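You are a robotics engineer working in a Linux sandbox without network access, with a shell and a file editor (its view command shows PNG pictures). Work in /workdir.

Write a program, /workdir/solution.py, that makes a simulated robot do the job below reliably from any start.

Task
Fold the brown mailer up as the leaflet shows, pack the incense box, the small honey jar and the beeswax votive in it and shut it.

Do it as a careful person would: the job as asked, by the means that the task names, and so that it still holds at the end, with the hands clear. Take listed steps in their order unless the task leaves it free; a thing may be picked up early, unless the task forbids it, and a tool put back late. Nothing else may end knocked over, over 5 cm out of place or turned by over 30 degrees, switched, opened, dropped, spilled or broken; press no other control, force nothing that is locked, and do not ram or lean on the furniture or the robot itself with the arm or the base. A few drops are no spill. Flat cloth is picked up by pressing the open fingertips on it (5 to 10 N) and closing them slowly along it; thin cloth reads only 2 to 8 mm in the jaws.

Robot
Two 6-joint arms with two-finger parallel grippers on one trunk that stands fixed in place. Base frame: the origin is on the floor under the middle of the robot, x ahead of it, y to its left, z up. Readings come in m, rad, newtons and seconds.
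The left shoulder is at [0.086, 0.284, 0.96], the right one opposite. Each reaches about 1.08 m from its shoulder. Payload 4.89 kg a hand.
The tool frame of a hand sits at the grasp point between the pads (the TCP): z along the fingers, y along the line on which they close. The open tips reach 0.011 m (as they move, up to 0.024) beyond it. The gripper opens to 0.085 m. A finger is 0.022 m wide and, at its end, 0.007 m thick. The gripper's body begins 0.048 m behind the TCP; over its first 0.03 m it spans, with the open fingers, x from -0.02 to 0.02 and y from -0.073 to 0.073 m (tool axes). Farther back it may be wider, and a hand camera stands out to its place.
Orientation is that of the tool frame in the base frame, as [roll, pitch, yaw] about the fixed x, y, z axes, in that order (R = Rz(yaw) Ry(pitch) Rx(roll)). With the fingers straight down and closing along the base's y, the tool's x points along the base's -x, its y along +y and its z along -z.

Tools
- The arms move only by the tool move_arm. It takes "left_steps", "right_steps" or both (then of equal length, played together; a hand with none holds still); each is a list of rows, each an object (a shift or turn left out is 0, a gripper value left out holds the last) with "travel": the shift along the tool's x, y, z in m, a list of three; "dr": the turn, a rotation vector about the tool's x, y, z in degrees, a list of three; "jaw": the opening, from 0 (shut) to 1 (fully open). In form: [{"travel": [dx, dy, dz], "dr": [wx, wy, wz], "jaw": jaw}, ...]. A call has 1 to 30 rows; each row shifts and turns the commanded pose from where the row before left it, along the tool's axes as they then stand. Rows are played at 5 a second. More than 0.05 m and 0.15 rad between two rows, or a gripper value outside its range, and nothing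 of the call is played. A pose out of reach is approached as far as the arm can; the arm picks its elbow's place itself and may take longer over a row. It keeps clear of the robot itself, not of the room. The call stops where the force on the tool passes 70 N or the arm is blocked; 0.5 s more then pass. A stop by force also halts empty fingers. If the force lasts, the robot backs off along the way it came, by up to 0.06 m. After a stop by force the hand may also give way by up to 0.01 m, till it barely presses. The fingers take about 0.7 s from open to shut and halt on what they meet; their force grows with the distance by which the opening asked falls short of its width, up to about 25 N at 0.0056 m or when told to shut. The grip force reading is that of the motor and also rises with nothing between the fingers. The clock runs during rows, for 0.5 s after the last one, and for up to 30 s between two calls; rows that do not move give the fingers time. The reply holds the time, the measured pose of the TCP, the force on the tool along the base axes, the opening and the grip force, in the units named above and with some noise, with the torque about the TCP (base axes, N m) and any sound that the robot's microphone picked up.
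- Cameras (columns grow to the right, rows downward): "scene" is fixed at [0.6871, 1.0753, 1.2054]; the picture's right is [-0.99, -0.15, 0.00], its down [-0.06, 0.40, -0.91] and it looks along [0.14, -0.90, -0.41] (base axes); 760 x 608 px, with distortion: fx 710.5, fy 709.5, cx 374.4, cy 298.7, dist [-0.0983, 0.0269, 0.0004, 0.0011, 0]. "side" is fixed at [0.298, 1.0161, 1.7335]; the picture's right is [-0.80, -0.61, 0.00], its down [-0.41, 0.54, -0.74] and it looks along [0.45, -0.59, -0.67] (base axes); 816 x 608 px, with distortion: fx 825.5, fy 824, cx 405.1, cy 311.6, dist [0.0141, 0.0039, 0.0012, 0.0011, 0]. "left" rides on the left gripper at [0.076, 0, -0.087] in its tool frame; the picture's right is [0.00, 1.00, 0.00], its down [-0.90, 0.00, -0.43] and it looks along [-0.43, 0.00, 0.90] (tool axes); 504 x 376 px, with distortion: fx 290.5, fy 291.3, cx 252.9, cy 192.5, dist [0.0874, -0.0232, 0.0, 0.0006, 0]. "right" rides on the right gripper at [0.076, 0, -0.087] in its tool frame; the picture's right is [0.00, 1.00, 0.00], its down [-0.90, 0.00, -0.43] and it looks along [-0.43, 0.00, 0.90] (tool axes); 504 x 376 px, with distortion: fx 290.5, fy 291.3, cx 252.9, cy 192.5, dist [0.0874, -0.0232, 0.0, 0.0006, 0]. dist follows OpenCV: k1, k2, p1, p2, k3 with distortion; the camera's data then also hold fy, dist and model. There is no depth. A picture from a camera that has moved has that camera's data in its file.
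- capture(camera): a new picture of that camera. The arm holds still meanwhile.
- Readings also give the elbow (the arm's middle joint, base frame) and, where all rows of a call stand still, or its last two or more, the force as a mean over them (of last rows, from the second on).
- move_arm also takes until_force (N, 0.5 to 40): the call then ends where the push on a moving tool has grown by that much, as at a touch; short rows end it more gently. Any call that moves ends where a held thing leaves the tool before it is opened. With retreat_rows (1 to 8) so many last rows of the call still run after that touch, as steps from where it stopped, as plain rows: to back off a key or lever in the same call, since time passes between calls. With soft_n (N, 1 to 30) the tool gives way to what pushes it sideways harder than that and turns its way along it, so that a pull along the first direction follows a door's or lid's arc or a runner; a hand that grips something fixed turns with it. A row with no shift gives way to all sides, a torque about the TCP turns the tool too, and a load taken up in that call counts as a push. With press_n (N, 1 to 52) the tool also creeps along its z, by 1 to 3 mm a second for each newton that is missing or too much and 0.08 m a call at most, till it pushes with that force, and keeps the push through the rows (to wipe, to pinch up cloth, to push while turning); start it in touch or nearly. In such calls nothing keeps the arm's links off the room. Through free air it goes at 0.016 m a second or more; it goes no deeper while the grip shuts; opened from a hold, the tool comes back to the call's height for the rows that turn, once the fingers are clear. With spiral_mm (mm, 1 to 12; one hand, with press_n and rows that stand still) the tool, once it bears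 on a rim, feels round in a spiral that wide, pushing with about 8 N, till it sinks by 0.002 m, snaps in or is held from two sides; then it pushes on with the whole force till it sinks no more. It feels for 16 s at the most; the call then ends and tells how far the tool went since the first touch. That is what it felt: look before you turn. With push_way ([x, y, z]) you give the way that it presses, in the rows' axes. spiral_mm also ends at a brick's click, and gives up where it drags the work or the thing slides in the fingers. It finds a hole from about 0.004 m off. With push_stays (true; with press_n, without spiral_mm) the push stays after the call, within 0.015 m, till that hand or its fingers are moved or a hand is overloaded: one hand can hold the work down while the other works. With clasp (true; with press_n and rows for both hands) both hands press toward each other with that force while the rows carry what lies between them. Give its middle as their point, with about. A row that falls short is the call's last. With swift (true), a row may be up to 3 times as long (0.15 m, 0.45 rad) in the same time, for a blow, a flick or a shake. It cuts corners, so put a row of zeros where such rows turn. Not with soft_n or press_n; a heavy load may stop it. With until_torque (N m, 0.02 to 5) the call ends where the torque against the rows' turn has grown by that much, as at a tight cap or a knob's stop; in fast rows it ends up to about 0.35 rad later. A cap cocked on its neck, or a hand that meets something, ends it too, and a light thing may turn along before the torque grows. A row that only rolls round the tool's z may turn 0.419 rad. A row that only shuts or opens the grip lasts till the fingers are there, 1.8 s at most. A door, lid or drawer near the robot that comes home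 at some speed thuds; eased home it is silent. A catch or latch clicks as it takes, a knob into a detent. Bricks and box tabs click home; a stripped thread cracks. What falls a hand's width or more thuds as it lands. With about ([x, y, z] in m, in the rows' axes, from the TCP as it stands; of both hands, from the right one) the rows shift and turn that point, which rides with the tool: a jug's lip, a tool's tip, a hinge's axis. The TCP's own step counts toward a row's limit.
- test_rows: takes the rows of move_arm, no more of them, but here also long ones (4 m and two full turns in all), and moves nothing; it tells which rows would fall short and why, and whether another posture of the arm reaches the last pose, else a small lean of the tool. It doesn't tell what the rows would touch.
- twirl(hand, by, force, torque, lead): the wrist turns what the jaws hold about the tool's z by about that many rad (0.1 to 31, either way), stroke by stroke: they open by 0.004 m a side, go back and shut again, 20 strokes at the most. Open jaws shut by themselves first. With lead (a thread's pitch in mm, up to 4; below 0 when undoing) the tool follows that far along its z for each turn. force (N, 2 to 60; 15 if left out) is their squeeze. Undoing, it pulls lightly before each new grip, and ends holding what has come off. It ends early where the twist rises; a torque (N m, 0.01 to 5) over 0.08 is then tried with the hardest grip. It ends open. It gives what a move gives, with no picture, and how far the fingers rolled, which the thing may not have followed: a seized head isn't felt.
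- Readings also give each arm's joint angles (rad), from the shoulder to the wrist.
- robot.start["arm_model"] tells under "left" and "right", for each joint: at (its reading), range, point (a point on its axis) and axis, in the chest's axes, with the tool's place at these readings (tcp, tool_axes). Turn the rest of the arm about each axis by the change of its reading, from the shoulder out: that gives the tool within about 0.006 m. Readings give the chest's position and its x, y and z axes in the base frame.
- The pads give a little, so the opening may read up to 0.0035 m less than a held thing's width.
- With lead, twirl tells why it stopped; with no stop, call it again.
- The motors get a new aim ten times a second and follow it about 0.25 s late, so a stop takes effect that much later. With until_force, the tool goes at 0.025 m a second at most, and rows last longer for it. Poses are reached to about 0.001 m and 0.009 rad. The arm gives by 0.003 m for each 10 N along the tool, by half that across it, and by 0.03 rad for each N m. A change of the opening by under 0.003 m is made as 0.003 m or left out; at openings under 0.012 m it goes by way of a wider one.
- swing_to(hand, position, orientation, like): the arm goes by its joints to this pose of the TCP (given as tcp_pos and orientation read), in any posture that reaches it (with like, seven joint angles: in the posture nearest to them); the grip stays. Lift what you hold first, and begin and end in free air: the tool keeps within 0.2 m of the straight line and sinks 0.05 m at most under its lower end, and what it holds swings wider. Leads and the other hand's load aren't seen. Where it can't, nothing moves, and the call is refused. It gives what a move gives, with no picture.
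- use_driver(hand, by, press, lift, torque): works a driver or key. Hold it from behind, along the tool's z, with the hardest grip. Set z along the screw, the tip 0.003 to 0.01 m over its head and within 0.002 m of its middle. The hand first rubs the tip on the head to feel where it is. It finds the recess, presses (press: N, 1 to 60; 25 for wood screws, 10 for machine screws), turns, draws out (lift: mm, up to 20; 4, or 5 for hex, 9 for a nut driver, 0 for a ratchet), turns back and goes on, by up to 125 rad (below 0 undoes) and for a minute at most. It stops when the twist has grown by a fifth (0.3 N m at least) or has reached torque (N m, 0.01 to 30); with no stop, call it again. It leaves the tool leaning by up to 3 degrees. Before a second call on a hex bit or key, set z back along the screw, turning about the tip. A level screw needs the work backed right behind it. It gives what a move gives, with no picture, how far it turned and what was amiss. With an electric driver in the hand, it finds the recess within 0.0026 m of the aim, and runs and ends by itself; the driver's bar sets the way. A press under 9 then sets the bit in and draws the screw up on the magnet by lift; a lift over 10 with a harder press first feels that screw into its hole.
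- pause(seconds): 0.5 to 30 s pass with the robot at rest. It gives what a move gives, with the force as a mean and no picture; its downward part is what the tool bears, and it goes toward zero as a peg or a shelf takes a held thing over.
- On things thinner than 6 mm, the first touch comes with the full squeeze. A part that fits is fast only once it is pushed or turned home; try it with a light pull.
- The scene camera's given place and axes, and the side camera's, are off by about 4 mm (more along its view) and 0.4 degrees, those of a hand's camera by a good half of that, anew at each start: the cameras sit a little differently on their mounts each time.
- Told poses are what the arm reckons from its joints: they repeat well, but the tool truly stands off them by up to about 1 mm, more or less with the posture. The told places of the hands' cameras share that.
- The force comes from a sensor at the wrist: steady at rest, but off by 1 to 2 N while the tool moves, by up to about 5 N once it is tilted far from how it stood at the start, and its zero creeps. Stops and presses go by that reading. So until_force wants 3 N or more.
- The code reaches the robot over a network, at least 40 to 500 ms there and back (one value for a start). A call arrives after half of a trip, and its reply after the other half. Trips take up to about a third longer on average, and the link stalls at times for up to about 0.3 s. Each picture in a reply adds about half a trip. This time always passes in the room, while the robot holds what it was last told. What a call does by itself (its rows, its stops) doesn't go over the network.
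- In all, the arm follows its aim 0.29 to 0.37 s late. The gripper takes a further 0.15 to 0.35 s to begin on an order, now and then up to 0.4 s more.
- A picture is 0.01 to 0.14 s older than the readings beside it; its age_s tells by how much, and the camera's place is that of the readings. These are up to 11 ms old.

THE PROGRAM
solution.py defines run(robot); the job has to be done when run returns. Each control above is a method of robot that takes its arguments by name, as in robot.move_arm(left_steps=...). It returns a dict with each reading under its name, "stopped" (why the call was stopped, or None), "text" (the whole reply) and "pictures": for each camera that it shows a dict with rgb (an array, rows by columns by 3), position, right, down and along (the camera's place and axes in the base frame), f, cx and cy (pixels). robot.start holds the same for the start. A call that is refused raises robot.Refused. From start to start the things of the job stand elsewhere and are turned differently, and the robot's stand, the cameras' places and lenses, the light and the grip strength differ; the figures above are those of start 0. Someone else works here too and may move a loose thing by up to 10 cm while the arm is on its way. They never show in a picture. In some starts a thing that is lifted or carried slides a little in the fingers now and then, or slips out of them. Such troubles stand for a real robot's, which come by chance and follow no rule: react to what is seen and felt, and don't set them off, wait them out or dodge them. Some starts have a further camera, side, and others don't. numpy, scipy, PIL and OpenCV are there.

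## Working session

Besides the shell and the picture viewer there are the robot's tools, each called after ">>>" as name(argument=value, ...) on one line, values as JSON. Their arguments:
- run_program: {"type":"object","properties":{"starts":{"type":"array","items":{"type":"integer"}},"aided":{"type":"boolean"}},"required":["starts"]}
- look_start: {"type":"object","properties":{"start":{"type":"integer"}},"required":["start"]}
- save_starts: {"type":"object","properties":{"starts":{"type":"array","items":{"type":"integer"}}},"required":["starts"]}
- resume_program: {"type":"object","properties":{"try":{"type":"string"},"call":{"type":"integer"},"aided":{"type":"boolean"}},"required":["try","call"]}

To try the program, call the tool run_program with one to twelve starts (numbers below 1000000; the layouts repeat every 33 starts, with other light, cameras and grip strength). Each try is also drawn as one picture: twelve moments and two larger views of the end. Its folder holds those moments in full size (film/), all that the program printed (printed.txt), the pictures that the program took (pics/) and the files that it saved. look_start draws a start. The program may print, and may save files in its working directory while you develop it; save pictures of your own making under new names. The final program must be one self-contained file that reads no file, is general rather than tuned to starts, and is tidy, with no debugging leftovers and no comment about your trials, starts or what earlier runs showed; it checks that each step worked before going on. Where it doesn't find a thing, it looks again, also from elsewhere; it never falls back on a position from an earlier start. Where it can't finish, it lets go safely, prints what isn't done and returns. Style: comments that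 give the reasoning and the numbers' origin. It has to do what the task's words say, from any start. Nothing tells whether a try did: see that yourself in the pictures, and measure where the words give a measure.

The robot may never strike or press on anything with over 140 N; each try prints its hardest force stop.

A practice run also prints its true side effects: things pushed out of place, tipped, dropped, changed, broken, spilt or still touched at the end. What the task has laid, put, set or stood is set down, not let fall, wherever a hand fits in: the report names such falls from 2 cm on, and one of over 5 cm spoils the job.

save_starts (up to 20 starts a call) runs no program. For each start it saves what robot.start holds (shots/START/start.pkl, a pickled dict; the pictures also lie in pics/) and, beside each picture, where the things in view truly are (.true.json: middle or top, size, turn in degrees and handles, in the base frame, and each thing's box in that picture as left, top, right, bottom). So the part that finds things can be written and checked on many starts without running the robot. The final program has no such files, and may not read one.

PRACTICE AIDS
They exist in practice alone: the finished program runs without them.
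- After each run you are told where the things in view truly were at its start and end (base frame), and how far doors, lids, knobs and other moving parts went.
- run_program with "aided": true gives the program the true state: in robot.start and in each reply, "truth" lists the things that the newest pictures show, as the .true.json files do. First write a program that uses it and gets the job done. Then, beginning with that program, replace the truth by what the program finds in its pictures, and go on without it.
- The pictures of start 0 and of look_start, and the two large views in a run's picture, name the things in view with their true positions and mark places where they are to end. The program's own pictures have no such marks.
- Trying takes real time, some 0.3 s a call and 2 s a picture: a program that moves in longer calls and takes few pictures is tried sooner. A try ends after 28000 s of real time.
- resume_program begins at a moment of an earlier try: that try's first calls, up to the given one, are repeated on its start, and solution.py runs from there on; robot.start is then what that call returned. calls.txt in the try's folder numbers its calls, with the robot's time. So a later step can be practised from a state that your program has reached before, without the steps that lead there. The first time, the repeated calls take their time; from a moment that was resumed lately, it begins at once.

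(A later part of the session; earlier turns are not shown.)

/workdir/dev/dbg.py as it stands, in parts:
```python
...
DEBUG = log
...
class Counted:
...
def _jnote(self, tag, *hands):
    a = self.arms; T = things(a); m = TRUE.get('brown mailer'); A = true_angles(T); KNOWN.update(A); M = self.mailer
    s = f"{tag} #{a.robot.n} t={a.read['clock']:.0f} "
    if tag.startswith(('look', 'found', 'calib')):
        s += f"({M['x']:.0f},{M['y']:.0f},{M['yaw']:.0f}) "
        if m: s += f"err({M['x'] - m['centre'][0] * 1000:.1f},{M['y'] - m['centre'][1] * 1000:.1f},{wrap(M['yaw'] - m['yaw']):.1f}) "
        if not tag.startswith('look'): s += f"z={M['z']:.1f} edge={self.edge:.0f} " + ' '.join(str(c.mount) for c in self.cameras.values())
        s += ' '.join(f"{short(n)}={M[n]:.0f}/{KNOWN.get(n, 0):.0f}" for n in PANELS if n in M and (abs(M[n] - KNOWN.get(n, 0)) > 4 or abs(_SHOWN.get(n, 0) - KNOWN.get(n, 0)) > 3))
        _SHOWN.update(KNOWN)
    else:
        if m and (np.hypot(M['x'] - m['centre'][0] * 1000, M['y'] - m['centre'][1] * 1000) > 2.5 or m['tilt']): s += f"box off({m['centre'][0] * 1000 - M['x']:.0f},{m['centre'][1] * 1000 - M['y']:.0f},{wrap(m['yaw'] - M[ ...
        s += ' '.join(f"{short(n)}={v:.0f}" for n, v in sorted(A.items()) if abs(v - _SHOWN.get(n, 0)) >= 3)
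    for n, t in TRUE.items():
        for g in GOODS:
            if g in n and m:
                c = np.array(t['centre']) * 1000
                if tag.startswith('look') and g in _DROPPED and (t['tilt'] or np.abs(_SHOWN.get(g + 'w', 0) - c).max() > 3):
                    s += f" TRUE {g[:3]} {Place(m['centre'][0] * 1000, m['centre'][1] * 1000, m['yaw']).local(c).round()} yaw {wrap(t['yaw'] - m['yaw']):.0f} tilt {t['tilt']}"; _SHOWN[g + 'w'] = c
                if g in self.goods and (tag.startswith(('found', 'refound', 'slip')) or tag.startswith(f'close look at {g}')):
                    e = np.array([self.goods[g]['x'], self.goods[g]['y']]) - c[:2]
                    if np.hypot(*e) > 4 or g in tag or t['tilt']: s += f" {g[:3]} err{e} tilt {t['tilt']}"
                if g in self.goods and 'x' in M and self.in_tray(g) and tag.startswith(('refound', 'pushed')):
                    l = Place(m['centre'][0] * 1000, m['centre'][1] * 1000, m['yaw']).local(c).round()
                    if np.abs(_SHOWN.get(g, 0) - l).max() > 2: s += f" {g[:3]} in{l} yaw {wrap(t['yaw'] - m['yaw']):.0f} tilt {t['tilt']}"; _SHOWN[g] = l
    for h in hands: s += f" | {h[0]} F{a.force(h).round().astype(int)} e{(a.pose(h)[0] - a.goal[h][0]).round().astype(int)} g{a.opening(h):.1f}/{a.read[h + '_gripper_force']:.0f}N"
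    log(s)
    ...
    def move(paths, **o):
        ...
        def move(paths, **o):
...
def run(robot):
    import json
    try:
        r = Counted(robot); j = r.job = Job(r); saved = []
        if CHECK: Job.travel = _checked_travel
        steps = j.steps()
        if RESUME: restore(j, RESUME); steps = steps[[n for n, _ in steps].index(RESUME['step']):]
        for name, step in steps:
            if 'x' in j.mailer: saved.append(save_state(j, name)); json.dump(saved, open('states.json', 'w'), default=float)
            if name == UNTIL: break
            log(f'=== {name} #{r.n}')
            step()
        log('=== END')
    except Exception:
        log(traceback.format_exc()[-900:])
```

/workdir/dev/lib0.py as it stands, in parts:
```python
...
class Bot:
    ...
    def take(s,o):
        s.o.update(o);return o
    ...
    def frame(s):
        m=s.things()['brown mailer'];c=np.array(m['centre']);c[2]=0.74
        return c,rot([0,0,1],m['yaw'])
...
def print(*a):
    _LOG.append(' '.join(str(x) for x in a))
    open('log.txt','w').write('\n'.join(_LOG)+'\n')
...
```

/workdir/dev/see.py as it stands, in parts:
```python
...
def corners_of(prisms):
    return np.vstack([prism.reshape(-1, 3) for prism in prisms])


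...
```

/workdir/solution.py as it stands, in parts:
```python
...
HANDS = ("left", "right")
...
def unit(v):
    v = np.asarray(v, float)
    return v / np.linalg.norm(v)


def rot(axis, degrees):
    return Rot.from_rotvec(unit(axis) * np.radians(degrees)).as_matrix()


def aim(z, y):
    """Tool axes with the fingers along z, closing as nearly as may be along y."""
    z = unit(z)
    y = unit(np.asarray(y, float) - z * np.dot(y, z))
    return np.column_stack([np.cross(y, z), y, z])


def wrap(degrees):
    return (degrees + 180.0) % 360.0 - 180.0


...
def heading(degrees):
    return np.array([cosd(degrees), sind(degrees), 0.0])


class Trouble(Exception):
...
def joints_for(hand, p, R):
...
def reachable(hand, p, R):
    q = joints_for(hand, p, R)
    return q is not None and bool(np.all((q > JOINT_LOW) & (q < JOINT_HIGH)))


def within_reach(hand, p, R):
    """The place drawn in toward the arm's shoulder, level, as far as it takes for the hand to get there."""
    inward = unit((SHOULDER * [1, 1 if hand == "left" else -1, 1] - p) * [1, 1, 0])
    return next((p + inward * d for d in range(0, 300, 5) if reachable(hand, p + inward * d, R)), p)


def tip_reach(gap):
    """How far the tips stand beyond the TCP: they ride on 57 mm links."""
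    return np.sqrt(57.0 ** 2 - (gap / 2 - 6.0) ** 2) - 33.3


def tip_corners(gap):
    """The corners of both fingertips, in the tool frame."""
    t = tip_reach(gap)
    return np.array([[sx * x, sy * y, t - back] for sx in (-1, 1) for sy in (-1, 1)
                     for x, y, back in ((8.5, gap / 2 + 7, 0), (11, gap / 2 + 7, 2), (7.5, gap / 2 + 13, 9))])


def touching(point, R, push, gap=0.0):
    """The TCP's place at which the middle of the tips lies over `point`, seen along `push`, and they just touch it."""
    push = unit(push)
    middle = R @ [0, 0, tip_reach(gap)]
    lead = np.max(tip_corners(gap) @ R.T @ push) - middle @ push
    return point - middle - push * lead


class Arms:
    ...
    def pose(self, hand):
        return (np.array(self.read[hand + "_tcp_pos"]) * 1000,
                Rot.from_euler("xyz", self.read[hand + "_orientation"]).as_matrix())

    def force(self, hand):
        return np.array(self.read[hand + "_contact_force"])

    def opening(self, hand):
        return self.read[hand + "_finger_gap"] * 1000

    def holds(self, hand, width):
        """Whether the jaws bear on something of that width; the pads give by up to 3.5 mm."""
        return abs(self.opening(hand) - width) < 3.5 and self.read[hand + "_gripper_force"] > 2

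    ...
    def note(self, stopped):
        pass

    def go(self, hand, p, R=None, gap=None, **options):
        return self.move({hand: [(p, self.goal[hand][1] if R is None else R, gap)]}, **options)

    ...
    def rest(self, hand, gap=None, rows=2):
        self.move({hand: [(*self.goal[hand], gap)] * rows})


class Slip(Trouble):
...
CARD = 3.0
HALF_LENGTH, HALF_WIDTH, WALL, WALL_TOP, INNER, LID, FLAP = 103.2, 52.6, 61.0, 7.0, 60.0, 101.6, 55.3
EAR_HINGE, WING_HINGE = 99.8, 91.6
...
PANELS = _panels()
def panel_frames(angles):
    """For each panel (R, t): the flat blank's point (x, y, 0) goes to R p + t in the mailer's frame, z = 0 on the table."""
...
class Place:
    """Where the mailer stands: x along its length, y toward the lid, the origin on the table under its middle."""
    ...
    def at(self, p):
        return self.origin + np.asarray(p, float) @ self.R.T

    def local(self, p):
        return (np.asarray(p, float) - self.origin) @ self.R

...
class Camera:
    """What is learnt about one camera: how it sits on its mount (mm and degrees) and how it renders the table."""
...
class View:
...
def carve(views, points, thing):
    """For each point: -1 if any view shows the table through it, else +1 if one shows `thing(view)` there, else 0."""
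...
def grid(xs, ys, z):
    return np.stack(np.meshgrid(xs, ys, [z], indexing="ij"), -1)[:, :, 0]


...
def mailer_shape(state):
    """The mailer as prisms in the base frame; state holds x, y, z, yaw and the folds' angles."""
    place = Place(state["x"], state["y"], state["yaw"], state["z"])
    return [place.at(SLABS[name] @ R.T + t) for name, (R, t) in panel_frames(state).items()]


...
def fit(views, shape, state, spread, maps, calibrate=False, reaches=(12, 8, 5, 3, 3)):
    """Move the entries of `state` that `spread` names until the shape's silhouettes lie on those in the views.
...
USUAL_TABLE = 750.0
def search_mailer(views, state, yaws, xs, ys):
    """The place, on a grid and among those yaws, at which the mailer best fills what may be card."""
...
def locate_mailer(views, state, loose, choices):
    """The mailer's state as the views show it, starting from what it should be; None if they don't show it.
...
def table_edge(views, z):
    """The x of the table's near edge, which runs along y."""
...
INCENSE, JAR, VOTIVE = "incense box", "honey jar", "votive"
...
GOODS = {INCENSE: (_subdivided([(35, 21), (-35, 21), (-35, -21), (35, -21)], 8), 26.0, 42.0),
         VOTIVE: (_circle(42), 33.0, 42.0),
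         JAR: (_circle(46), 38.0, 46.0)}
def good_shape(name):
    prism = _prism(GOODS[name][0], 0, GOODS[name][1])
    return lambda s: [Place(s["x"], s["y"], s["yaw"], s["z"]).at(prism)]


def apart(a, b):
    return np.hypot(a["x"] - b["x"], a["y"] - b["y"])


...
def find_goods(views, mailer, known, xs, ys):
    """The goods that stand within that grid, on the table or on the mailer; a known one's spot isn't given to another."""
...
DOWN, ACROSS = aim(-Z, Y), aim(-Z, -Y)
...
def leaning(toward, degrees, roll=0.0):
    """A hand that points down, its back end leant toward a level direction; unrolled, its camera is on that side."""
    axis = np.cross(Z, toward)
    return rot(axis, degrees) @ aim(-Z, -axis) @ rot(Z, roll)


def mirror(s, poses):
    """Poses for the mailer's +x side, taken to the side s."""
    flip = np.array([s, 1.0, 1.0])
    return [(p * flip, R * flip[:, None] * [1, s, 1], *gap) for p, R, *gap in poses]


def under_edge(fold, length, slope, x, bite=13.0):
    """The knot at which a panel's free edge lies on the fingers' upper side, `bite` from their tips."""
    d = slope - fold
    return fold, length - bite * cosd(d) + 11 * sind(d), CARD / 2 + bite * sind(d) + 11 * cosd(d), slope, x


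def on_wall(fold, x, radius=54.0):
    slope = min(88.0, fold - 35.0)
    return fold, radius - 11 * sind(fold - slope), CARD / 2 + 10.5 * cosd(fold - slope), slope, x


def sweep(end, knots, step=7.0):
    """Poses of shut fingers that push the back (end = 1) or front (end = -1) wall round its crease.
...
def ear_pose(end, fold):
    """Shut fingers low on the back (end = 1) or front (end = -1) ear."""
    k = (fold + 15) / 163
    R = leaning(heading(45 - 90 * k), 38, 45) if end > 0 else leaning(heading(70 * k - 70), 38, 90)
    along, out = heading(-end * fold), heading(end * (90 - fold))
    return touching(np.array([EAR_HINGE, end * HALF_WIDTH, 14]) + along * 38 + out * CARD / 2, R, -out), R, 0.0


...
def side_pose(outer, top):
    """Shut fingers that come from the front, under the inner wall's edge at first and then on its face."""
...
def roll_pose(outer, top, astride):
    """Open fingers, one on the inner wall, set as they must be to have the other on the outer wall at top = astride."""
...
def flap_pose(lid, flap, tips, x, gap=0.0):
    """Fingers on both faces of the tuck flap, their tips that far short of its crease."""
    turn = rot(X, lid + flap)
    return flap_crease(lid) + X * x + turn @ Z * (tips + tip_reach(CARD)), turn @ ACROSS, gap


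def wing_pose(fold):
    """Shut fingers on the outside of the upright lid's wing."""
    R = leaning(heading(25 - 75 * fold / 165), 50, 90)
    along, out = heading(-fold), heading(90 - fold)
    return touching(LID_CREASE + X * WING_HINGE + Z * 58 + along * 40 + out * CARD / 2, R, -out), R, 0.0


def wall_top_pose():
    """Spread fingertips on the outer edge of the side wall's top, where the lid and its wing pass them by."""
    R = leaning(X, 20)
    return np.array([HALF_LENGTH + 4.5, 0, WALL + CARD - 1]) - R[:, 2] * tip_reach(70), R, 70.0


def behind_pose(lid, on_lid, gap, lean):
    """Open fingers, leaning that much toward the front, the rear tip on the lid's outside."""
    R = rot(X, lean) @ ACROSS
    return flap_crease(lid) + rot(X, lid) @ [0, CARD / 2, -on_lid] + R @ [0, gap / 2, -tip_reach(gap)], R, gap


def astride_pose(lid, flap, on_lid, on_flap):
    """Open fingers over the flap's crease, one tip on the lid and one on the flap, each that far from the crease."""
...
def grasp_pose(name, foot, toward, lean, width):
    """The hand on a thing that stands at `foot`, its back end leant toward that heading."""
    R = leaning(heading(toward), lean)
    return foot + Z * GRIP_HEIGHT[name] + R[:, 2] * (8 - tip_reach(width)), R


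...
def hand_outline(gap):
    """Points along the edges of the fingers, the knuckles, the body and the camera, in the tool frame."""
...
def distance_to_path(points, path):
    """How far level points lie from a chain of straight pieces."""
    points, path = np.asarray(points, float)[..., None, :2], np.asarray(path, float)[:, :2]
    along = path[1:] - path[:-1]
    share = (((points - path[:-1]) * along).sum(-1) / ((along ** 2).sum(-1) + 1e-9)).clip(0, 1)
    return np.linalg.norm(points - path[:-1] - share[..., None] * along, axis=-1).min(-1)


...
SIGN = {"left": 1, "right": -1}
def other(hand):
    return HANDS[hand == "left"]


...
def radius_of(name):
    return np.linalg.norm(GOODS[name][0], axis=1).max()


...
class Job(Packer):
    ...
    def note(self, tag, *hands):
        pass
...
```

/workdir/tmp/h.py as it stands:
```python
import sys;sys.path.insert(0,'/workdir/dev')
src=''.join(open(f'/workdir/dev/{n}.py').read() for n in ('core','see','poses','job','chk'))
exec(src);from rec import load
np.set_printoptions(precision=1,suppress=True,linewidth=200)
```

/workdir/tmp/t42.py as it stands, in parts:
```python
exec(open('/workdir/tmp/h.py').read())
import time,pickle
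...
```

```bash
cd /workdir && cat > dev/job.py <<'E'


# ---------------------------------------------------------------- the bench
STIFFNESS = 2.4  # N for each mm that pressing fingers are told to go deeper: the arm's 3.3, in series with the fingers'
LANE = 100.0  # the mailer is worked this far to the side on which it lay, where both arms reach round it


class Bench:
    """What is known about the table and the things on it, and how the hands get about and look there."""

    def __init__(self, robot):
        self.robot, self.arms = robot, Arms(robot)
        self.cameras = {h: Camera() for h in HANDS}
        self.mailer, self.goods = {"z": USUAL_TABLE}, {}  # states, as the shapes take them
        self.locked = set()  # the creases that a clicked-in side wall holds at 90 degrees
        self.views = []  # the latest set of pictures
        self.edge = self.lane = None  # the x of the table's near edge, and the y at which the mailer is worked
        self.trouble = None  # why the last attempt failed

    @property
    def table(self):
        return self.mailer["z"]

    @property
    def place(self):
        return Place.of(self.mailer)

    @property
    def hands(self):
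        """The nearer arm, which gets the longer reaches, and the other one."""
        return HANDS if self.lane > 0 else HANDS[::-1]

    @property
    def lid_is_up(self):
        return self.fold("back wall") > 20

    def fold(self, name):
        return self.mailer.get(name, 0.0)

    def side_of(self, hand):
        """+1 if that arm is on the side of the mailer's +x."""
        return 1 if self.place.R[1, 0] * SIGN[hand] > 0 else -1

    def hand_for(self, point):
        return HANDS[int(point[1] < self.lane)]

    def at_own_end(self, hand, poses):
        """Poses for the mailer's +x end, taken to that arm's end and to the base frame."""
        return self.place.path(mirror(self.side_of(hand), poses))

    # ------------------------------------------------------------ moving
    def play(self, hand, poses, **options):
        return self.arms.move({hand: self.at_own_end(hand, poses)}, **options)

    def travel(self, targets, height=None):
        """Up to that height over the table, across and down again; targets is {hand: pose}."""
        # The upright lid and flap are 220 mm high, and the tips hang 24 below the TCP. Before that, 120 clears all.
        z = self.table + (height or (275 if self.lid_is_up else 120))
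        paths = {}
        for h, (p, R, gap) in targets.items():
            p0, R0 = self.arms.goal[h]
            paths[h] = [(np.r_[p0[:2], max(p0[2], z)], R0), (np.r_[p[:2], max(p[2], z)], R, gap), (p, R)]
        # The arms reach less far up there, so the way bends in toward them.
        self.arms.move({h: [(within_reach(h, p, R), R, gap) for p, R, gap in rows[:-1]] + rows[-1:]
                        for h, rows in self.arms.rows(paths, 35.0).items()})

    def approach(self, hand, pose, height=None):
        self.travel({hand: self.at_own_end(hand, [pose])[0]}, height)

    def aside(self, *hands):
        """To where a hand and its forearm are out of the other's way."""
        self.travel({h: (np.array([self.edge - 70, self.lane + SIGN[h] * 330, self.table + 300]), DOWN, None)
                     for h in hands})

    def lift(self, *hands, by=40):
        """Straight up from where the hands truly are, which first takes their push off."""
        arms = self.arms
        arms.move({h: [(within_reach(h, arms.pose(h)[0] + Z * up, arms.goal[h][1]), arms.goal[h][1]) for up in (3, by)]
                   for h in hands})

    def press(self, spots, force):
        """Set fingertips down with that force; spots is {hand: the pose in which they should touch}."""
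        arms = self.arms
        self.travel({h: (p + Z * 8, R, gap) for h, (p, R, gap) in spots.items()})
        # The force reading's zero depends on the hand's tilt, so it is taken just above the spot.
        zero = {h: arms.force(h) for h in spots}
        arms.move({h: [(p - Z, R)] for h, (p, R, _) in spots.items()}, step=4)
        for _ in range(6):
            felt = {h: arms.force(h) - zero[h] for h in spots}
            if all(f[2] > 0.85 * force and np.hypot(*f[:2]) < 1.5 + 0.12 * force for f in felt.values()):
                break
            # Short steps till the touch. A leaning hand also pushes sideways, which would shove the card: it gives way.
            steps = {h: np.r_[f[:2] * 0.25, -min((force - f[2]) / STIFFNESS, 4 if f[2] < 2 else 14)]
                     for h, f in felt.items()}
            arms.move({h: [(arms.goal[h][0] + d, arms.goal[h][1])] for h, d in steps.items()}, step=5)
        self.note("pressed", *spots)
        if any(f[2] < 0.5 * force or abs(arms.pose(h)[0][2] - spots[h][0][2]) > 10 for h, f in felt.items()):
            raise Trouble("the fingertips didn't land where they should")

    def drag(self, ways, force):
        """Shut fingertips take along what they press on; ways is {hand: [(point, axes), ...]}. Gives the height felt."""
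        arms = self.arms
        self.press({h: (touching(*way[0], -Z), way[0][1], 0.0) for h, way in ways.items()}, force)
        # Sliding takes about a third of the pressing force; 25 N more means that something has caught.
        if not arms.move({h: [(p + arms.goal[h][0] - way[0][0], R) for p, R in way[1:]] for h, way in ways.items()},
                         step=15, until_force=25):
            self.note("retry: drag caught", *ways)
            raise Trouble("the fingertips caught on something")
        felt = np.mean([(tip_corners(0) @ R.T + p)[:, 2].min() for p, R in map(arms.pose, ways)])
        self.lift(*ways)
        return felt

    def pinch(self, hand, thickness=CARD):
        """Shut the jaws on card, by stages so as not to slap it, and see by their opening that they have it."""
        arms = self.arms
        arms.move({hand: [(*arms.goal[hand], min(gap, arms.gap[hand])) for gap in (40, 15, 0, 0, 0)]})
        self.note("pinch", hand)
        if abs(arms.opening(hand) - thickness) > 1.5 + thickness / 10:
            raise Trouble("the card isn't between the fingers")

    def withdraw(self):
        """Free both hands from whatever they touch: loosen a grip and draw back along the fingers, the upper hand first."""
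        arms = self.arms
        for h in HANDS:
            if arms.opening(h) > arms.gap[h] + 1.5:
                arms.move({h: [(*arms.pose(h), min(arms.opening(h) + 12, OPEN))] * 3})
        for h in sorted(HANDS, key=lambda h: -arms.pose(h)[0][2]):
            p, R = arms.pose(h)
            if p[2] < self.table + 270:
                arms.go(h, within_reach(h, p - R[:, 2] * 60, R), R, step=15)

    def attempt(self, action, *args):
        """Whether the action ran through; if not, the hands are drawn back and the reason is kept."""
        try:
            action(*args)
            return True
        except Trouble as trouble:
            self.trouble = trouble
            self.note(f"retry after: {trouble}")
            self.withdraw()
            return False

    # ------------------------------------------------------------ looking
    def glance(self, *hands):
        """A view from each of those hands. A still row comes first, as a picture is older than the pose told with it."""
        arms = self.arms
        arms.move({h: [arms.goal[h]] for h in hands})
        return [View(self.robot.capture(camera=h)["pictures"][h], self.cameras[h], (*arms.pose(h), arms.opening(h)))
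                for h in hands]

    def surveys(self):
        """Sets of four views from high up, each set from elsewhere, that cover all that the arms can reach."""
        for x in (656.0, 600.0, 720.0):
            self.views = []
            for y in (170, 520):
                self.travel({h: (np.array([x, SIGN[h] * y, self.table + 395]), leaning(-X, 7), OPEN) for h in HANDS}, 300)
                self.views += self.glance(*HANDS)
            yield self.views

    def watches(self):
        """Pairs of views of the lane, each pair from elsewhere; 230 mm apart and turned inward, they give depth."""
        for shift in ((0, 0, 0), (-60, 0, 60), (40, 0, 40)):
            self.travel({h: (np.array([self.edge + 121, self.lane + SIGN[h] * 115, self.table + 315]) + shift,
                             rot(X, -14 * SIGN[h]) @ DOWN, OPEN) for h in HANDS})
            self.views = self.glance(*HANDS)
            yield self.views

    def goods_in_view(self, known):
        return find_goods(self.views, self.mailer, known, np.arange(self.edge + 10, 1200, 3), np.arange(-950, 950, 3))

    def find_things(self):
        """Find the flat blank, the table's height and edge, and the goods, anywhere within the arms' reach."""
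        for views in self.surveys():
            guess = search_mailer(views, self.mailer, range(-180, 180, 5), np.arange(500, 1150, 6), np.arange(-750, 750, 6))
            state, agree, share = fit(views, mailer_shape, guess, {"x": 20, "y": 20, "z": 25, "yaw": 5}, card_maps)
            if agree > 150 and share > 0.4:
                self.mailer, self.edge = state, table_edge(views, state["z"]) or self.edge
                self.goods.update(self.goods_in_view({}) if self.edge else {})
                if len(self.goods) == len(GOODS):
                    self.lane = np.copysign(LANE, state["y"])
                    self.note(f"found {share:.2f}")
                    return
        raise Trouble("the flat mailer, the three goods and the table's edge weren't all found")

    def look(self, choices=None):
        """Measure where the mailer stands and how its folds are; `choices` lists the angles that a fold may now have."""
        choices = {name: angles for name, angles in (choices or {}).items() if name not in self.locked}
        # A crease that has been bent creeps by a few degrees; the lid's, not bent yet, only sags a little.
        loose = {name: 8.0 for name in PANELS if name in self.mailer and name not in self.locked}
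        if "back wall" in self.mailer:
            loose["lid"] = 3.0
        for views in chain(self.watches(), self.surveys()):
            if state := locate_mailer(views, self.mailer, loose, choices):
                self.mailer = state
                self.note("look")
                return
        raise Trouble("the mailer is lost from sight")

    def calibrate(self):
        """A camera's error on its mount turns with the hand, so turned views of one blank tell it from the blank's place."""
        views = list(self.views)
        for turn, y, z in ((80, 190, 190), (-80, 175, 170)):
            self.travel({h: (np.array([self.edge + 135, self.lane + SIGN[h] * y, self.table + z]),
                             rot(Z, -SIGN[h] * turn) @ DOWN, OPEN) for h in HANDS})
            views += self.glance(*HANDS)
        state, _, share = fit(views, mailer_shape, self.mailer, {"x": 10, "y": 10, "yaw": 3}, card_maps, calibrate=True)
        if share < 0.7:
            for camera in self.cameras.values():
                camera.mount = np.zeros(6)
            raise Trouble("the pictures of the blank don't agree")
        self.mailer, self.edge = state, table_edge(views[:2], self.table) or self.edge
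        self.note(f"calibrated {share:.2f}")

    def until(self, done, action, choices=None, tries=3):
        """Do the action and look, again and again till done() holds."""
        self.trouble = "it didn't stay as it was put"
        for _ in range(tries):
            self.attempt(action)
            self.look(choices)
            if done():
                return
            self.note("again")
        raise Trouble(self.trouble)


# ---------------------------------------------------------------- handling the goods
PIVOT, SWEEP = np.array([0, 25.0, 0]), 258.0  # about the flat blank's centre of weight, and its farthest corner from there
# How far onto the table the pivot lies. While the blank is turned, as near as it safely can, so that its corners sweep
# little of the table; after that, so that the tuck flap hangs over the edge by 70 mm.
TURNING_DEPTH, LAID_DEPTH = 130.0, 175.0
SQUEEZE = 5.0  # the jaws are asked for this much less than a width: about 15 N, half of what dents the incense box
PACKING_LEAN = 10.0  # toward the robot, which keeps the hand's body off the upright lid
# The tray as blocks (middle, half size): the double side walls, the front wall, and the back wall with lid and wings.
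TRAY = [((-100, 0, 0), (5.5, 54, 65)), ((100, 0, 0), (5.5, 54, 65)),
        ((0, -HALF_WIDTH, 0), (105, 2, 63)), ((0, HALF_WIDTH, 0), (148, 4, 222))]
# A way to take a thing: the heading toward which the hand leans, by how much, and the opening with which it comes down.
Grasp = namedtuple("Grasp", "hand toward lean width gap")


class Packer(Bench):
    def foot(self, name):
        return np.array([self.goods[name]["x"], self.goods[name]["y"], self.table + CARD * self.in_tray(name)])

    def in_tray(self, name):
        x, y, _ = self.place.local([self.goods[name]["x"], self.goods[name]["y"], 0])
        return bool(self.locked) and abs(x) < HALF_LENGTH and abs(y) < HALF_WIDTH

    def clearance(self, points, but):
        """How near each point is to the tray, and to the goods but that one."""
        blocks = [(Place(*self.foot(name), self.goods[name]["yaw"]), 0, (*np.max(good.outline, 0), good.height))
                  for name, good in GOODS.items() if name != but]
        blocks += [(self.place, middle, half) for middle, half in TRAY if self.lid_is_up]
        return np.min([np.linalg.norm(np.maximum(abs(place.local(points) - middle) - half, 0), axis=-1)
                       for place, middle, half in blocks], 0)

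    def find_again(self, name):
        """Look for one of the goods about the mailer, then all over the table."""
        self.look()
        for tried, _ in enumerate(chain([self.views], self.surveys())):
            # At the last, the others' places are in doubt as well.
            found = self.goods_in_view(self.goods if tried < 3 else {}).get(name)
            # A poor likeness is believed only near the way from where the thing was to the tray: it is moved by
            # 100 mm at most, or has slipped on that way.
            way = [self.foot(name), self.place.origin]
            if found and (found["merit"] > 0.45 or distance_to_path([found["x"], found["y"]], way) < 130):
                self.goods[name] = found
                self.note(f"refound {name} {found['merit']:.2f}")
                return
        raise Trouble(f"the {name} is lost from sight")

    # ------------------------------------------------------------ taking and carrying
    def plan_grasp(self, name, hand, packing=False):
        """The best way for that hand to take a thing, or None; to pack, only one lean and width will do."""
        foot, yaw, width = self.foot(name), self.goods[name]["yaw"], GOODS[name].width
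        ways = [(toward, width) for toward in range(0, 360, 10)]
        if name == INCENSE:
            ways = [(yaw, width), (yaw + 180, width)]
            ways += [] if packing else [(yaw + 90, INCENSE_LENGTH), (yaw - 90, INCENSE_LENGTH)]
        if self.in_tray(name):
            # The hand fits into the tray only with its knuckles about along it.
            ways = [way for way in ways if abs(wrap(way[0] - self.place.yaw + 90)) < 35]
        options = []
        for (toward, width), lean, spare in product(ways, [PACKING_LEAN] if packing else [10, 20, 30, 38], (28, 9)):
            p, R = grasp_pose(name, foot, toward, lean, width)
            # It has to reach a little lower, the lift, and the spot for the close look.
            if not all(reachable(hand, p + d, R) for d in (-Z * 5, R[:, 2] * 8 + Z * 55, R[:, 2] * -80 + Z * 20)):
                continue
            gap, (_, _, elbow, _, _, roll) = min(width + spare, OPEN), joints_for(hand, p, R)
            stages = [(gap, back) for back in (80, 45, 20, 0)] + [((gap + width) / 2, 0), (width, 0)]
            outline = np.vstack([hand_outline(g) @ R.T + p - R[:, 2] * back for g, back in stages])
            clear = self.clearance(outline, name).min()
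            if clear > 1 and abs(roll) < 2.6:
                # Best is an upright hand with 18 mm of room, the wrist mid-range, the elbow bent and the jaws well open.
                cost = (lean / 12 + max(18 - clear, 0) / 4 + abs(roll) + max(0.8 - elbow, 0) * 4
                        + (width == INCENSE_LENGTH) * 1.5 + (spare < 20) * 3)
                options.append((cost, Grasp(hand, wrap(toward), lean, width, gap)))
        return min(options)[1] if options else None

    def grasp(self, name, plan):
        """Look at the thing from close by and take it; False if it isn't where the plan had it."""
        arms, (hand, toward, lean, width, gap), was = self.arms, plan, self.goods[name]
        p, R = grasp_pose(name, self.foot(name), toward, lean, width)
        self.aside(other(hand))
        self.travel({hand: (p - R[:, 2] * 80 + Z * 20, R, gap if self.in_tray(name) else OPEN)})
        # From here the front wall hides part of what is in the tray, which has just been seen from above anyway.
        if not self.in_tray(name):
            near = [np.arange(-150, 151, 3) + was[k] for k in "xy"]
            now = find_goods(self.glance(hand), self.mailer, self.goods, *near).get(name)
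            if now is None:
                raise Trouble(f"the {name} isn't where it was")
            self.goods[name], turned = now, wrap(2 * (now["yaw"] - was["yaw"])) / 2 * (name == INCENSE)
            self.note(f"close look at {name} {now['merit']:.2f}")
            # Within the first sighting's error the plan's room still holds; beyond it, the thing has been moved.
            if apart(now, was) > 9 or abs(turned) > 8:
                return False
            p, R = grasp_pose(name, self.foot(name), toward + turned, lean, width)
        # The last 55 mm go by feel, as the thing may have been moved under a finger meanwhile.
        arms.move({hand: [(p - R[:, 2] * back, R, gap) for back in (70, 55, 55)]})
        if arms.go(hand, p, step=5, until_force=6):
            arms.rest(hand, width - SQUEEZE)
            self.note(f"gripped {name}", hand)
            if arms.holds(hand, width):
                return True
            arms.rest(hand, gap)
        raise Trouble(f"the {name} didn't come between the fingers")

    def carry(self, name, plan, way, toward):
        """Take the held thing's foot through the points of `way`, stand it on the last and let go."""
        arms, hand = self.arms, plan.hand
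        p, R = grasp_pose(name, way[-1], toward, plan.lean, plan.width)
        start, R0 = arms.goal[hand]
        path = [(start + way[0] - self.foot(name), R0), *((p + point - way[-1], R) for point in way[1:-1])]
        try:
            arms.move({hand: path}, step=30, carrying=True)
            if not arms.holds(hand, plan.width):
                raise Slip(f"the {name} left the fingers")
            # It may have slid down in the fingers, by less than their 15 mm of hold, so it is set down by feel.
            if arms.go(hand, p + Z * 12, step=5, until_force=6, carrying=True):
                arms.go(hand, p - Z * 8, step=1.5, until_force=3, carrying=True)
            self.note(f"set {name} {arms.pose(hand)[0][2] - p[2]:.1f}", hand)
            if arms.pose(hand)[0][2] > p[2] + 14:
                raise Trouble(f"the {name} met something on the way down")
            self.goods[name].update(x=way[-1][0], y=way[-1][1], yaw=toward + 90 * (plan.width == INCENSE_LENGTH))
        except Slip:
            self.note("slip")
            raise
        except Trouble:
            # Still held, it goes back the way it came and is stood where it was.
            reached = np.argmin([np.linalg.norm(point - arms.pose(hand)[0]) for point, _ in path])
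            with suppress(Trouble):
                arms.move({hand: path[reached::-1]}, step=30)
            arms.go(hand, np.r_[arms.goal[hand][0][:2], start[2] - 8], step=2.5, until_force=4)
            raise
        finally:
            # There is little room in the tray, so the jaws open just enough.
            arms.rest(hand, plan.width + 7)
            self.note("released", hand)
            self.lift(hand, by=50)

    def carrying_height(self, name, way):
        """A thing that slips should have little way to fall, so it stays low unless the hand has to pass another."""
        crowded = any(distance_to_path(self.foot(n), way) < 115 and not self.in_tray(n) for n in GOODS if n != name)
        return Z * (14 + crowded * GOODS[JAR].height)

    def slide(self, name, to):
        """Draw a thing that can't be gripped where it stands by the fingertips on its top; False if there is no way to."""
        by = to - self.foot(name)
        # Drawn by a point ahead of its middle, the long box trails instead of spinning.
        top = self.foot(name) + Z * GOODS[name].height + unit(by) * (15 if name == INCENSE else 0)
        options = []
        for hand, toward, lean in product(HANDS, range(0, 360, 15), (10, 30, 48)):
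            R = leaning(heading(toward), lean)
            way = [touching(top + by * k, R, -Z) for k in (0, 0.5, 1)]
            if all(reachable(hand, p + Z * up, R) for p in way for up in (-8, 10)):
                outline = [hand_outline(0) @ R.T + p + Z * up for p in way for up in (0, 30, 60)]
                clear = self.clearance(outline, name).min()
                if clear > 2 and abs(joints_for(hand, way[0], R)[5]) < 2.6:
                    cost = lean / 12 + max(18 - clear, 0) / 4 + (hand != self.hand_for(top)) * 9
                    options.append((cost, hand, toward, lean))
        if not options:
            return False
        _, hand, toward, lean = min(options)
        R = leaning(heading(toward), lean)
        self.note(f"slide {name} {min(options)} by {by}")
        self.aside(*HANDS)
        self.drag({hand: [(top, R), (top + by, R)]}, 6)
        self.find_again(name)
        return True

    # ------------------------------------------------------------ making room
    def parking_spots(self, name, keep_off):
        """Bare spots of table, nearest first, from which the thing can be packed; keep_off(points) rules others out."""
        views, radius = self.views if len(self.views) == 4 else next(self.surveys()), radius_of(name)
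        spots = grid(np.arange(self.edge + 70, 1000, 15), np.arange(-750, 750, 15), self.table).reshape(-1, 3)
        # The fingers need 22 mm beside it, and the knuckles 55 from the other goods.
        ring = np.array([heading(t) * r for t in range(0, 360, 30) for r in (radius / 2, radius + 22)])
        bare = carve(views, spots[:, None] + ring, lambda v: ~v.table).mean(1) < -0.9
        spots = spots[bare & ~keep_off(spots) & (self.clearance(spots, name) > radius + 55)]
        spots = spots[np.argsort(np.linalg.norm(spots - self.foot(name), axis=1) + 0.5 * spots[:, 0])]
        return [spot for spot in spots
                if reachable(self.hand_for(spot), *grasp_pose(name, spot + [25, 0, 60], 180, PACKING_LEAN, 45))]

    def park(self, name, keep_off):
        """One go at bringing the thing to a free spot: carried if it can be, else slid up to 90 mm toward one."""
        foot, spots = self.foot(name), self.parking_spots(name, keep_off)
        plans = {h: self.plan_grasp(name, h) for h in HANDS}
        for spot in spots:
            if plan := plans[self.hand_for(spot)]:
                # The incense box is left end on to the robot, ready to pack, whichever way it is held.
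                toward = 90 * SIGN[plan.hand] if plan.width == INCENSE_LENGTH else 180
                low = self.carrying_height(name, [foot, spot])
                passing = self.clearance(np.linspace(foot, spot, 30) + low, name)
                if (reachable(plan.hand, *grasp_pose(name, spot + Z * 55, toward, plan.lean, plan.width))
                        and passing.min() > min(passing[0] - 3, 60 - low[2])):
                    self.note(f"park {name} {plan} at {spot}")
                    if self.grasp(name, plan):
                        self.carry(name, plan, [self.foot(name) + low, spot + low, spot], toward)
                    return
        for spot in spots:
            to = foot + unit(spot - foot) * min(np.linalg.norm(spot - foot), 90)
            passing = self.clearance(np.linspace(foot, to, 10), name)
            if passing.min() > min(passing[0] - 3, radius_of(name) + 5) and self.slide(name, to):
                return
        raise Trouble(f"the {name} can't be brought to a free spot")

    def swept(self, points, radius):
        """Which points the blank comes nearer to than that, as it slides to the lane and is turned and worked there."""
        lane = [(self.edge + TURNING_DEPTH - 30, self.lane), (self.edge + LAID_DEPTH, self.lane)]
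        near = distance_to_path(points, lane) < SWEEP + radius
        if self.lid_is_up:
            return near
        outline = corners_of(mailer_shape(self.mailer))[::3, :2]
        by = np.array([self.edge + TURNING_DEPTH, self.lane]) - self.place.at(PIVOT)[:2]
        return near | (distance_to_path(np.asarray(points)[..., None, :2] - outline, [(0, 0), by]).min(-1) < radius)

    def clear_room(self):
        """Move aside those goods that stand, or have been put meanwhile, where the blank and the hands have to go."""
        for name, seen in self.goods_in_view(self.goods).items():
            if seen["merit"] > 0.5 and 15 < apart(seen, self.goods[name]) < 130:
                self.note(f"retry: {name} moved")
                self.goods[name] = seen
        for _ in range(12):
            names = [n for n in GOODS if self.swept(self.foot(n), radius_of(n) + 12)]
            if not names:
                return
            # The nearest goes first, as the hand leans over it to reach the others. The new spot has a wider margin.
            name = min(names, key=lambda n: self.goods[n]["x"])
            if not self.attempt(self.park, name, lambda spots: self.swept(spots, radius_of(name) + 30)):
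                self.find_again(name)
        raise Trouble(f"the goods couldn't be moved out of the way: {self.trouble}")

    # ------------------------------------------------------------ packing
    def slot(self, name):
        """Where in the tray the thing is to stand: staggered, so that the fingers fit beside those that are there."""
        x = {n: self.place.local(self.foot(n))[0] for n in GOODS}
        # The tray is filled toward the votive's side, so that this last one isn't carried over the others.
        side = np.copysign(1, -x[INCENSE] if self.in_tray(INCENSE) else x[VOTIVE])
        slots = {INCENSE: (-62, 4), JAR: (0, 20), VOTIVE: (45, -15)}
        if self.in_tray(JAR) and side * x[JAR] > 36:
            # Slipped into the votive's end, the jar is too near the wall to grip again, so the two change places.
            slots.update({JAR: (62, 0), VOTIVE: (0, 20)})
        return np.array([side * slots[name][0], slots[name][1], CARD])

    def stowed(self, name):
        """Whether the thing stands in the tray clear of where the wings and the flap go down, the long box across it."""
        x, y, _ = self.place.local(corners_of(good_shape(name)(self.goods[name]))).T
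        return self.in_tray(name) and abs(x).max() < WING_HINGE - CARD and y.min() > 7 - HALF_WIDTH and np.ptp(x) < 56

    def packed(self, name):
        """Whether the thing is stowed and leaves room for the fingers that bring the next; none comes after the votive."""
        here, slot = self.place.local(self.foot(name)), self.slot(name)
        roomy = abs(here[0]) > abs(slot[0]) - 6 if slot[0] else np.linalg.norm(here - slot) < 10
        return self.stowed(name) and (roomy or name == VOTIVE)

    def push_to_end(self, hand, here, x):
        """The knuckles don't fit beside the end wall, so shut fingers push a thing the rest of the way there."""
        R, y = leaning(-Y, PACKING_LEAN), np.clip(here[1], -20, 20)
        # The fingers touch it when 31 mm from its middle. They come down 8 mm farther off and push 12 mm above the table.
        way = ((here[0], 39, 60), (here[0], 39, 12), (x, 31, 12), (x, 38, 12), (x, 38, 70))
        poses = self.place.path([(np.array([middle - np.sign(x) * behind, y, z]) - R[:, 2] * tip_reach(0), R, 0.0)
                                 for middle, behind, z in way])
        self.aside(other(hand))
        self.travel({hand: poses[0]})
        self.arms.move({hand: poses[1:3]}, step=6, until_force=6)
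        self.note("pushed", hand)
        self.arms.move({hand: poses[3:]}, step=15)
        self.look()

    def pack(self, name):
        """One go at bringing the thing to its slot."""
        place, inside, hand = self.place, self.in_tray(name), self.hand_for(self.foot(name))
        here, slot = place.local(self.foot(name)), self.slot(name)
        if self.stowed(name) and slot[0]:
            return self.push_to_end(hand, here, slot[0])
        plan = self.plan_grasp(name, hand, packing=True)
        if inside and not plan:
            raise Trouble(f"the {name} can't be gripped where it lies in the tray")
        if not plan or not inside and abs(here[0]) < 200:
            # Too far off, or too near the tray for the hand to pass the wing: it is first stood where it is easy to take.
            self.park(name, lambda spots: abs(spots[:, 1] - self.lane) < 260)
        elif self.grasp(name, plan):
            self.note(f"pack {name} {plan}")
            # The flat box is held so low that the knuckles are inside the tray, which they fit only near its middle.
            foot, slot = self.foot(name), place.at([np.clip(slot[0], -25, 25), *slot[1:]] if name == INCENSE else slot)
            if inside:
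                way = [foot + Z * 14, slot + Z * 14, slot]
            else:
                # The hand passes the upright lid's wing on its outside, rises there and crosses the side wall.
                wide, over = self.side_of(hand) * 245, Z * (WALL + 20)
                way = [foot, place.at([wide, here[1], 0]) if abs(here[0]) < 245 else foot, place.at([wide, 0, 0])]
                way = [*(np.array(way) + self.carrying_height(name, way)), way[-1] + Z * CARD + over, slot + over, slot]
            self.carry(name, plan, way, place.yaw - 90)
            self.find_again(name)

    def pack_all(self):
        """Go on till the latest look shows all three in their slots."""
        for _ in range(20):
            self.goods.update({name: seen for name, seen in self.goods_in_view(self.goods).items() if self.in_tray(name)})
            name = next((n for n in GOODS if not self.packed(n)), None)
            if name is None:
                return
            if not self.attempt(self.pack, name):
                self.find_again(name)
        raise Trouble(f"the {name} couldn't be packed: {self.trouble}")


# ---------------------------------------------------------------- folding
# How far onto the table the base's middle lies once the front faces the robot. For folding, so that a finger gets under
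# the front wall and under the side walls' front edges; for packing and shutting, so that the box stands well on it.
FOLDING_DEPTH, PACKING_DEPTH = 25.0, 102.0


class Job(Packer):
    def lay_lid_forward(self):
        """Bring the flat blank to the lane and turn its lid out over the table's edge."""
        def way():
            start, turn = self.place.at(PIVOT + Z * CARD), wrap(90 - self.mailer["yaw"])
            depth = LAID_DEPTH if abs(turn) < 50 else TURNING_DEPTH
            return start, np.array([self.edge + depth, self.lane, start[2]]), turn

        def near(x, y, yaw):
            start, to, turn = way()
            return all(abs(np.r_[(to - start)[:2], turn]) < (x, y, yaw))

        # At 14 N the fingertips' rubber holds the card better than the table does. They still creep on it, by a tenth
        # of a straight way and a fifth of a turn, so the strokes are that much longer.
        def bring():
            start, to, _ = way()
            hand = self.hand_for(start) if abs(start[1] - self.lane) > 45 else self.hands[0]
            felt = self.drag({hand: [(start, DOWN), (start + (to - start) * 1.12, DOWN)]}, 14)
            self.mailer.update(x=self.mailer["x"] + to[0] - start[0], y=self.mailer["y"] + to[1] - start[1], z=felt - CARD)

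        def swivel():
            self.clear_room()
            if not near(80, 60, 360):
                return bring()
            # Both hands, 120 mm either side of the pivot; in a stroke of over 70 degrees one would meet the other's arm.
            start, to, turn = way()
            stroke = np.clip(turn * 1.25, -70, 70)
            steps = [(start + (to - start) * k, rot(Z, stroke * (k - 0.5)))
                     for k in np.linspace(0, 1, 2 + int(abs(stroke) / 5))]
            self.drag({h: [(middle + R @ Y * SIGN[h] * 120, R @ DOWN) for middle, R in steps] for h in HANDS}, 14)
            yaw = self.mailer["yaw"] + stroke / 1.3
            self.mailer.update(zip("xy", to - rot(Z, yaw) @ PIVOT), yaw=yaw)

        self.until(lambda: near(70, 45, 360), bring, tries=5)
        self.until(lambda: self.cameras["left"].mount.any(), self.calibrate)
        self.until(lambda: near(7, 15, 3), swivel, tries=12)

    def move_by_flap(self, depth, within):
        """Take the upright tuck flap from above and slide the mailer till its front faces the robot, at that depth."""
        arms, hand, goal = self.arms, self.hands[0], Place(self.edge + depth, self.lane, self.table, -90)
        misses = []

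        def there():
            return abs(wrap(goal.yaw - self.place.yaw)) < 3 and all(abs(self.place.origin - goal.origin)[:2] < (within, 15))

        def flap(state):
            R, t = panel_frames(state)["tuck flap"]
            return R @ [0, HALF_WIDTH + WALL + LID + 34, 0] + t

        def slide():
            place, turn = self.place, wrap(goal.yaw - self.place.yaw)
            # The creases give before the base follows, so what is missing near the goal is added to the flap's way.
            if np.linalg.norm(goal.origin - place.origin) < 30:
                misses.append(goal.origin - place.origin)
            after = {**self.mailer, "x": goal.origin[0], "y": self.lane, "yaw": goal.yaw}
            if not self.locked:
                after["back wall"] = 88.0
            start, end = place.at(flap(self.mailer)), goal.at(flap(after)) + sum(misses)
            # Of the two ways to hold the flap, and both ways round for a half turn, the one that rolls the wrist least.
            paths = [[(start + (end - start) * k, rot(Z, place.yaw + t * k + roll) @ DOWN)
                      for k in np.linspace(0, 1, 2 + int(abs(t) / 15))]
                     for roll in (0, 180) for t in (turn, turn - np.sign(turn) * 360) if abs(t) < 200]
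            paths = [path for path in paths if all(reachable(hand, *pose) for pose in path)]
            if not paths:
                raise Trouble("the tuck flap is out of reach")
            path = min(paths, key=lambda path: max(abs(joints_for(hand, *pose)[5]) for pose in path))
            self.aside(other(hand))
            self.travel({hand: (*path[0], OPEN)})
            self.pinch(hand)
            arms.move({hand: path}, step=20)
            arms.move({hand: [(*path[-1], gap) for gap in (20, 60, 60)]})
            self.mailer = after

        if not there():
            self.until(there, slide, tries=5)

    def stroke(self, hand, end, there, back, arrive=True):
        """Come up along the fingers, sweep through the knots `there`, dwell, ease off through `back` and draw away."""
        arms = self.arms
        there, back = (self.place.path(sweep(end, knots)) for knots in (there, [there[-1], *back]))
        before, after = ((p - R[:, 2] * 20, R, 0.0) for p, R, _ in (there[0], back[-1]))
        if arrive:
            self.travel({hand: (before[0] - X * 10, *before[1:])}, 100)
        arms.move({hand: [before, *there]}, step=25)
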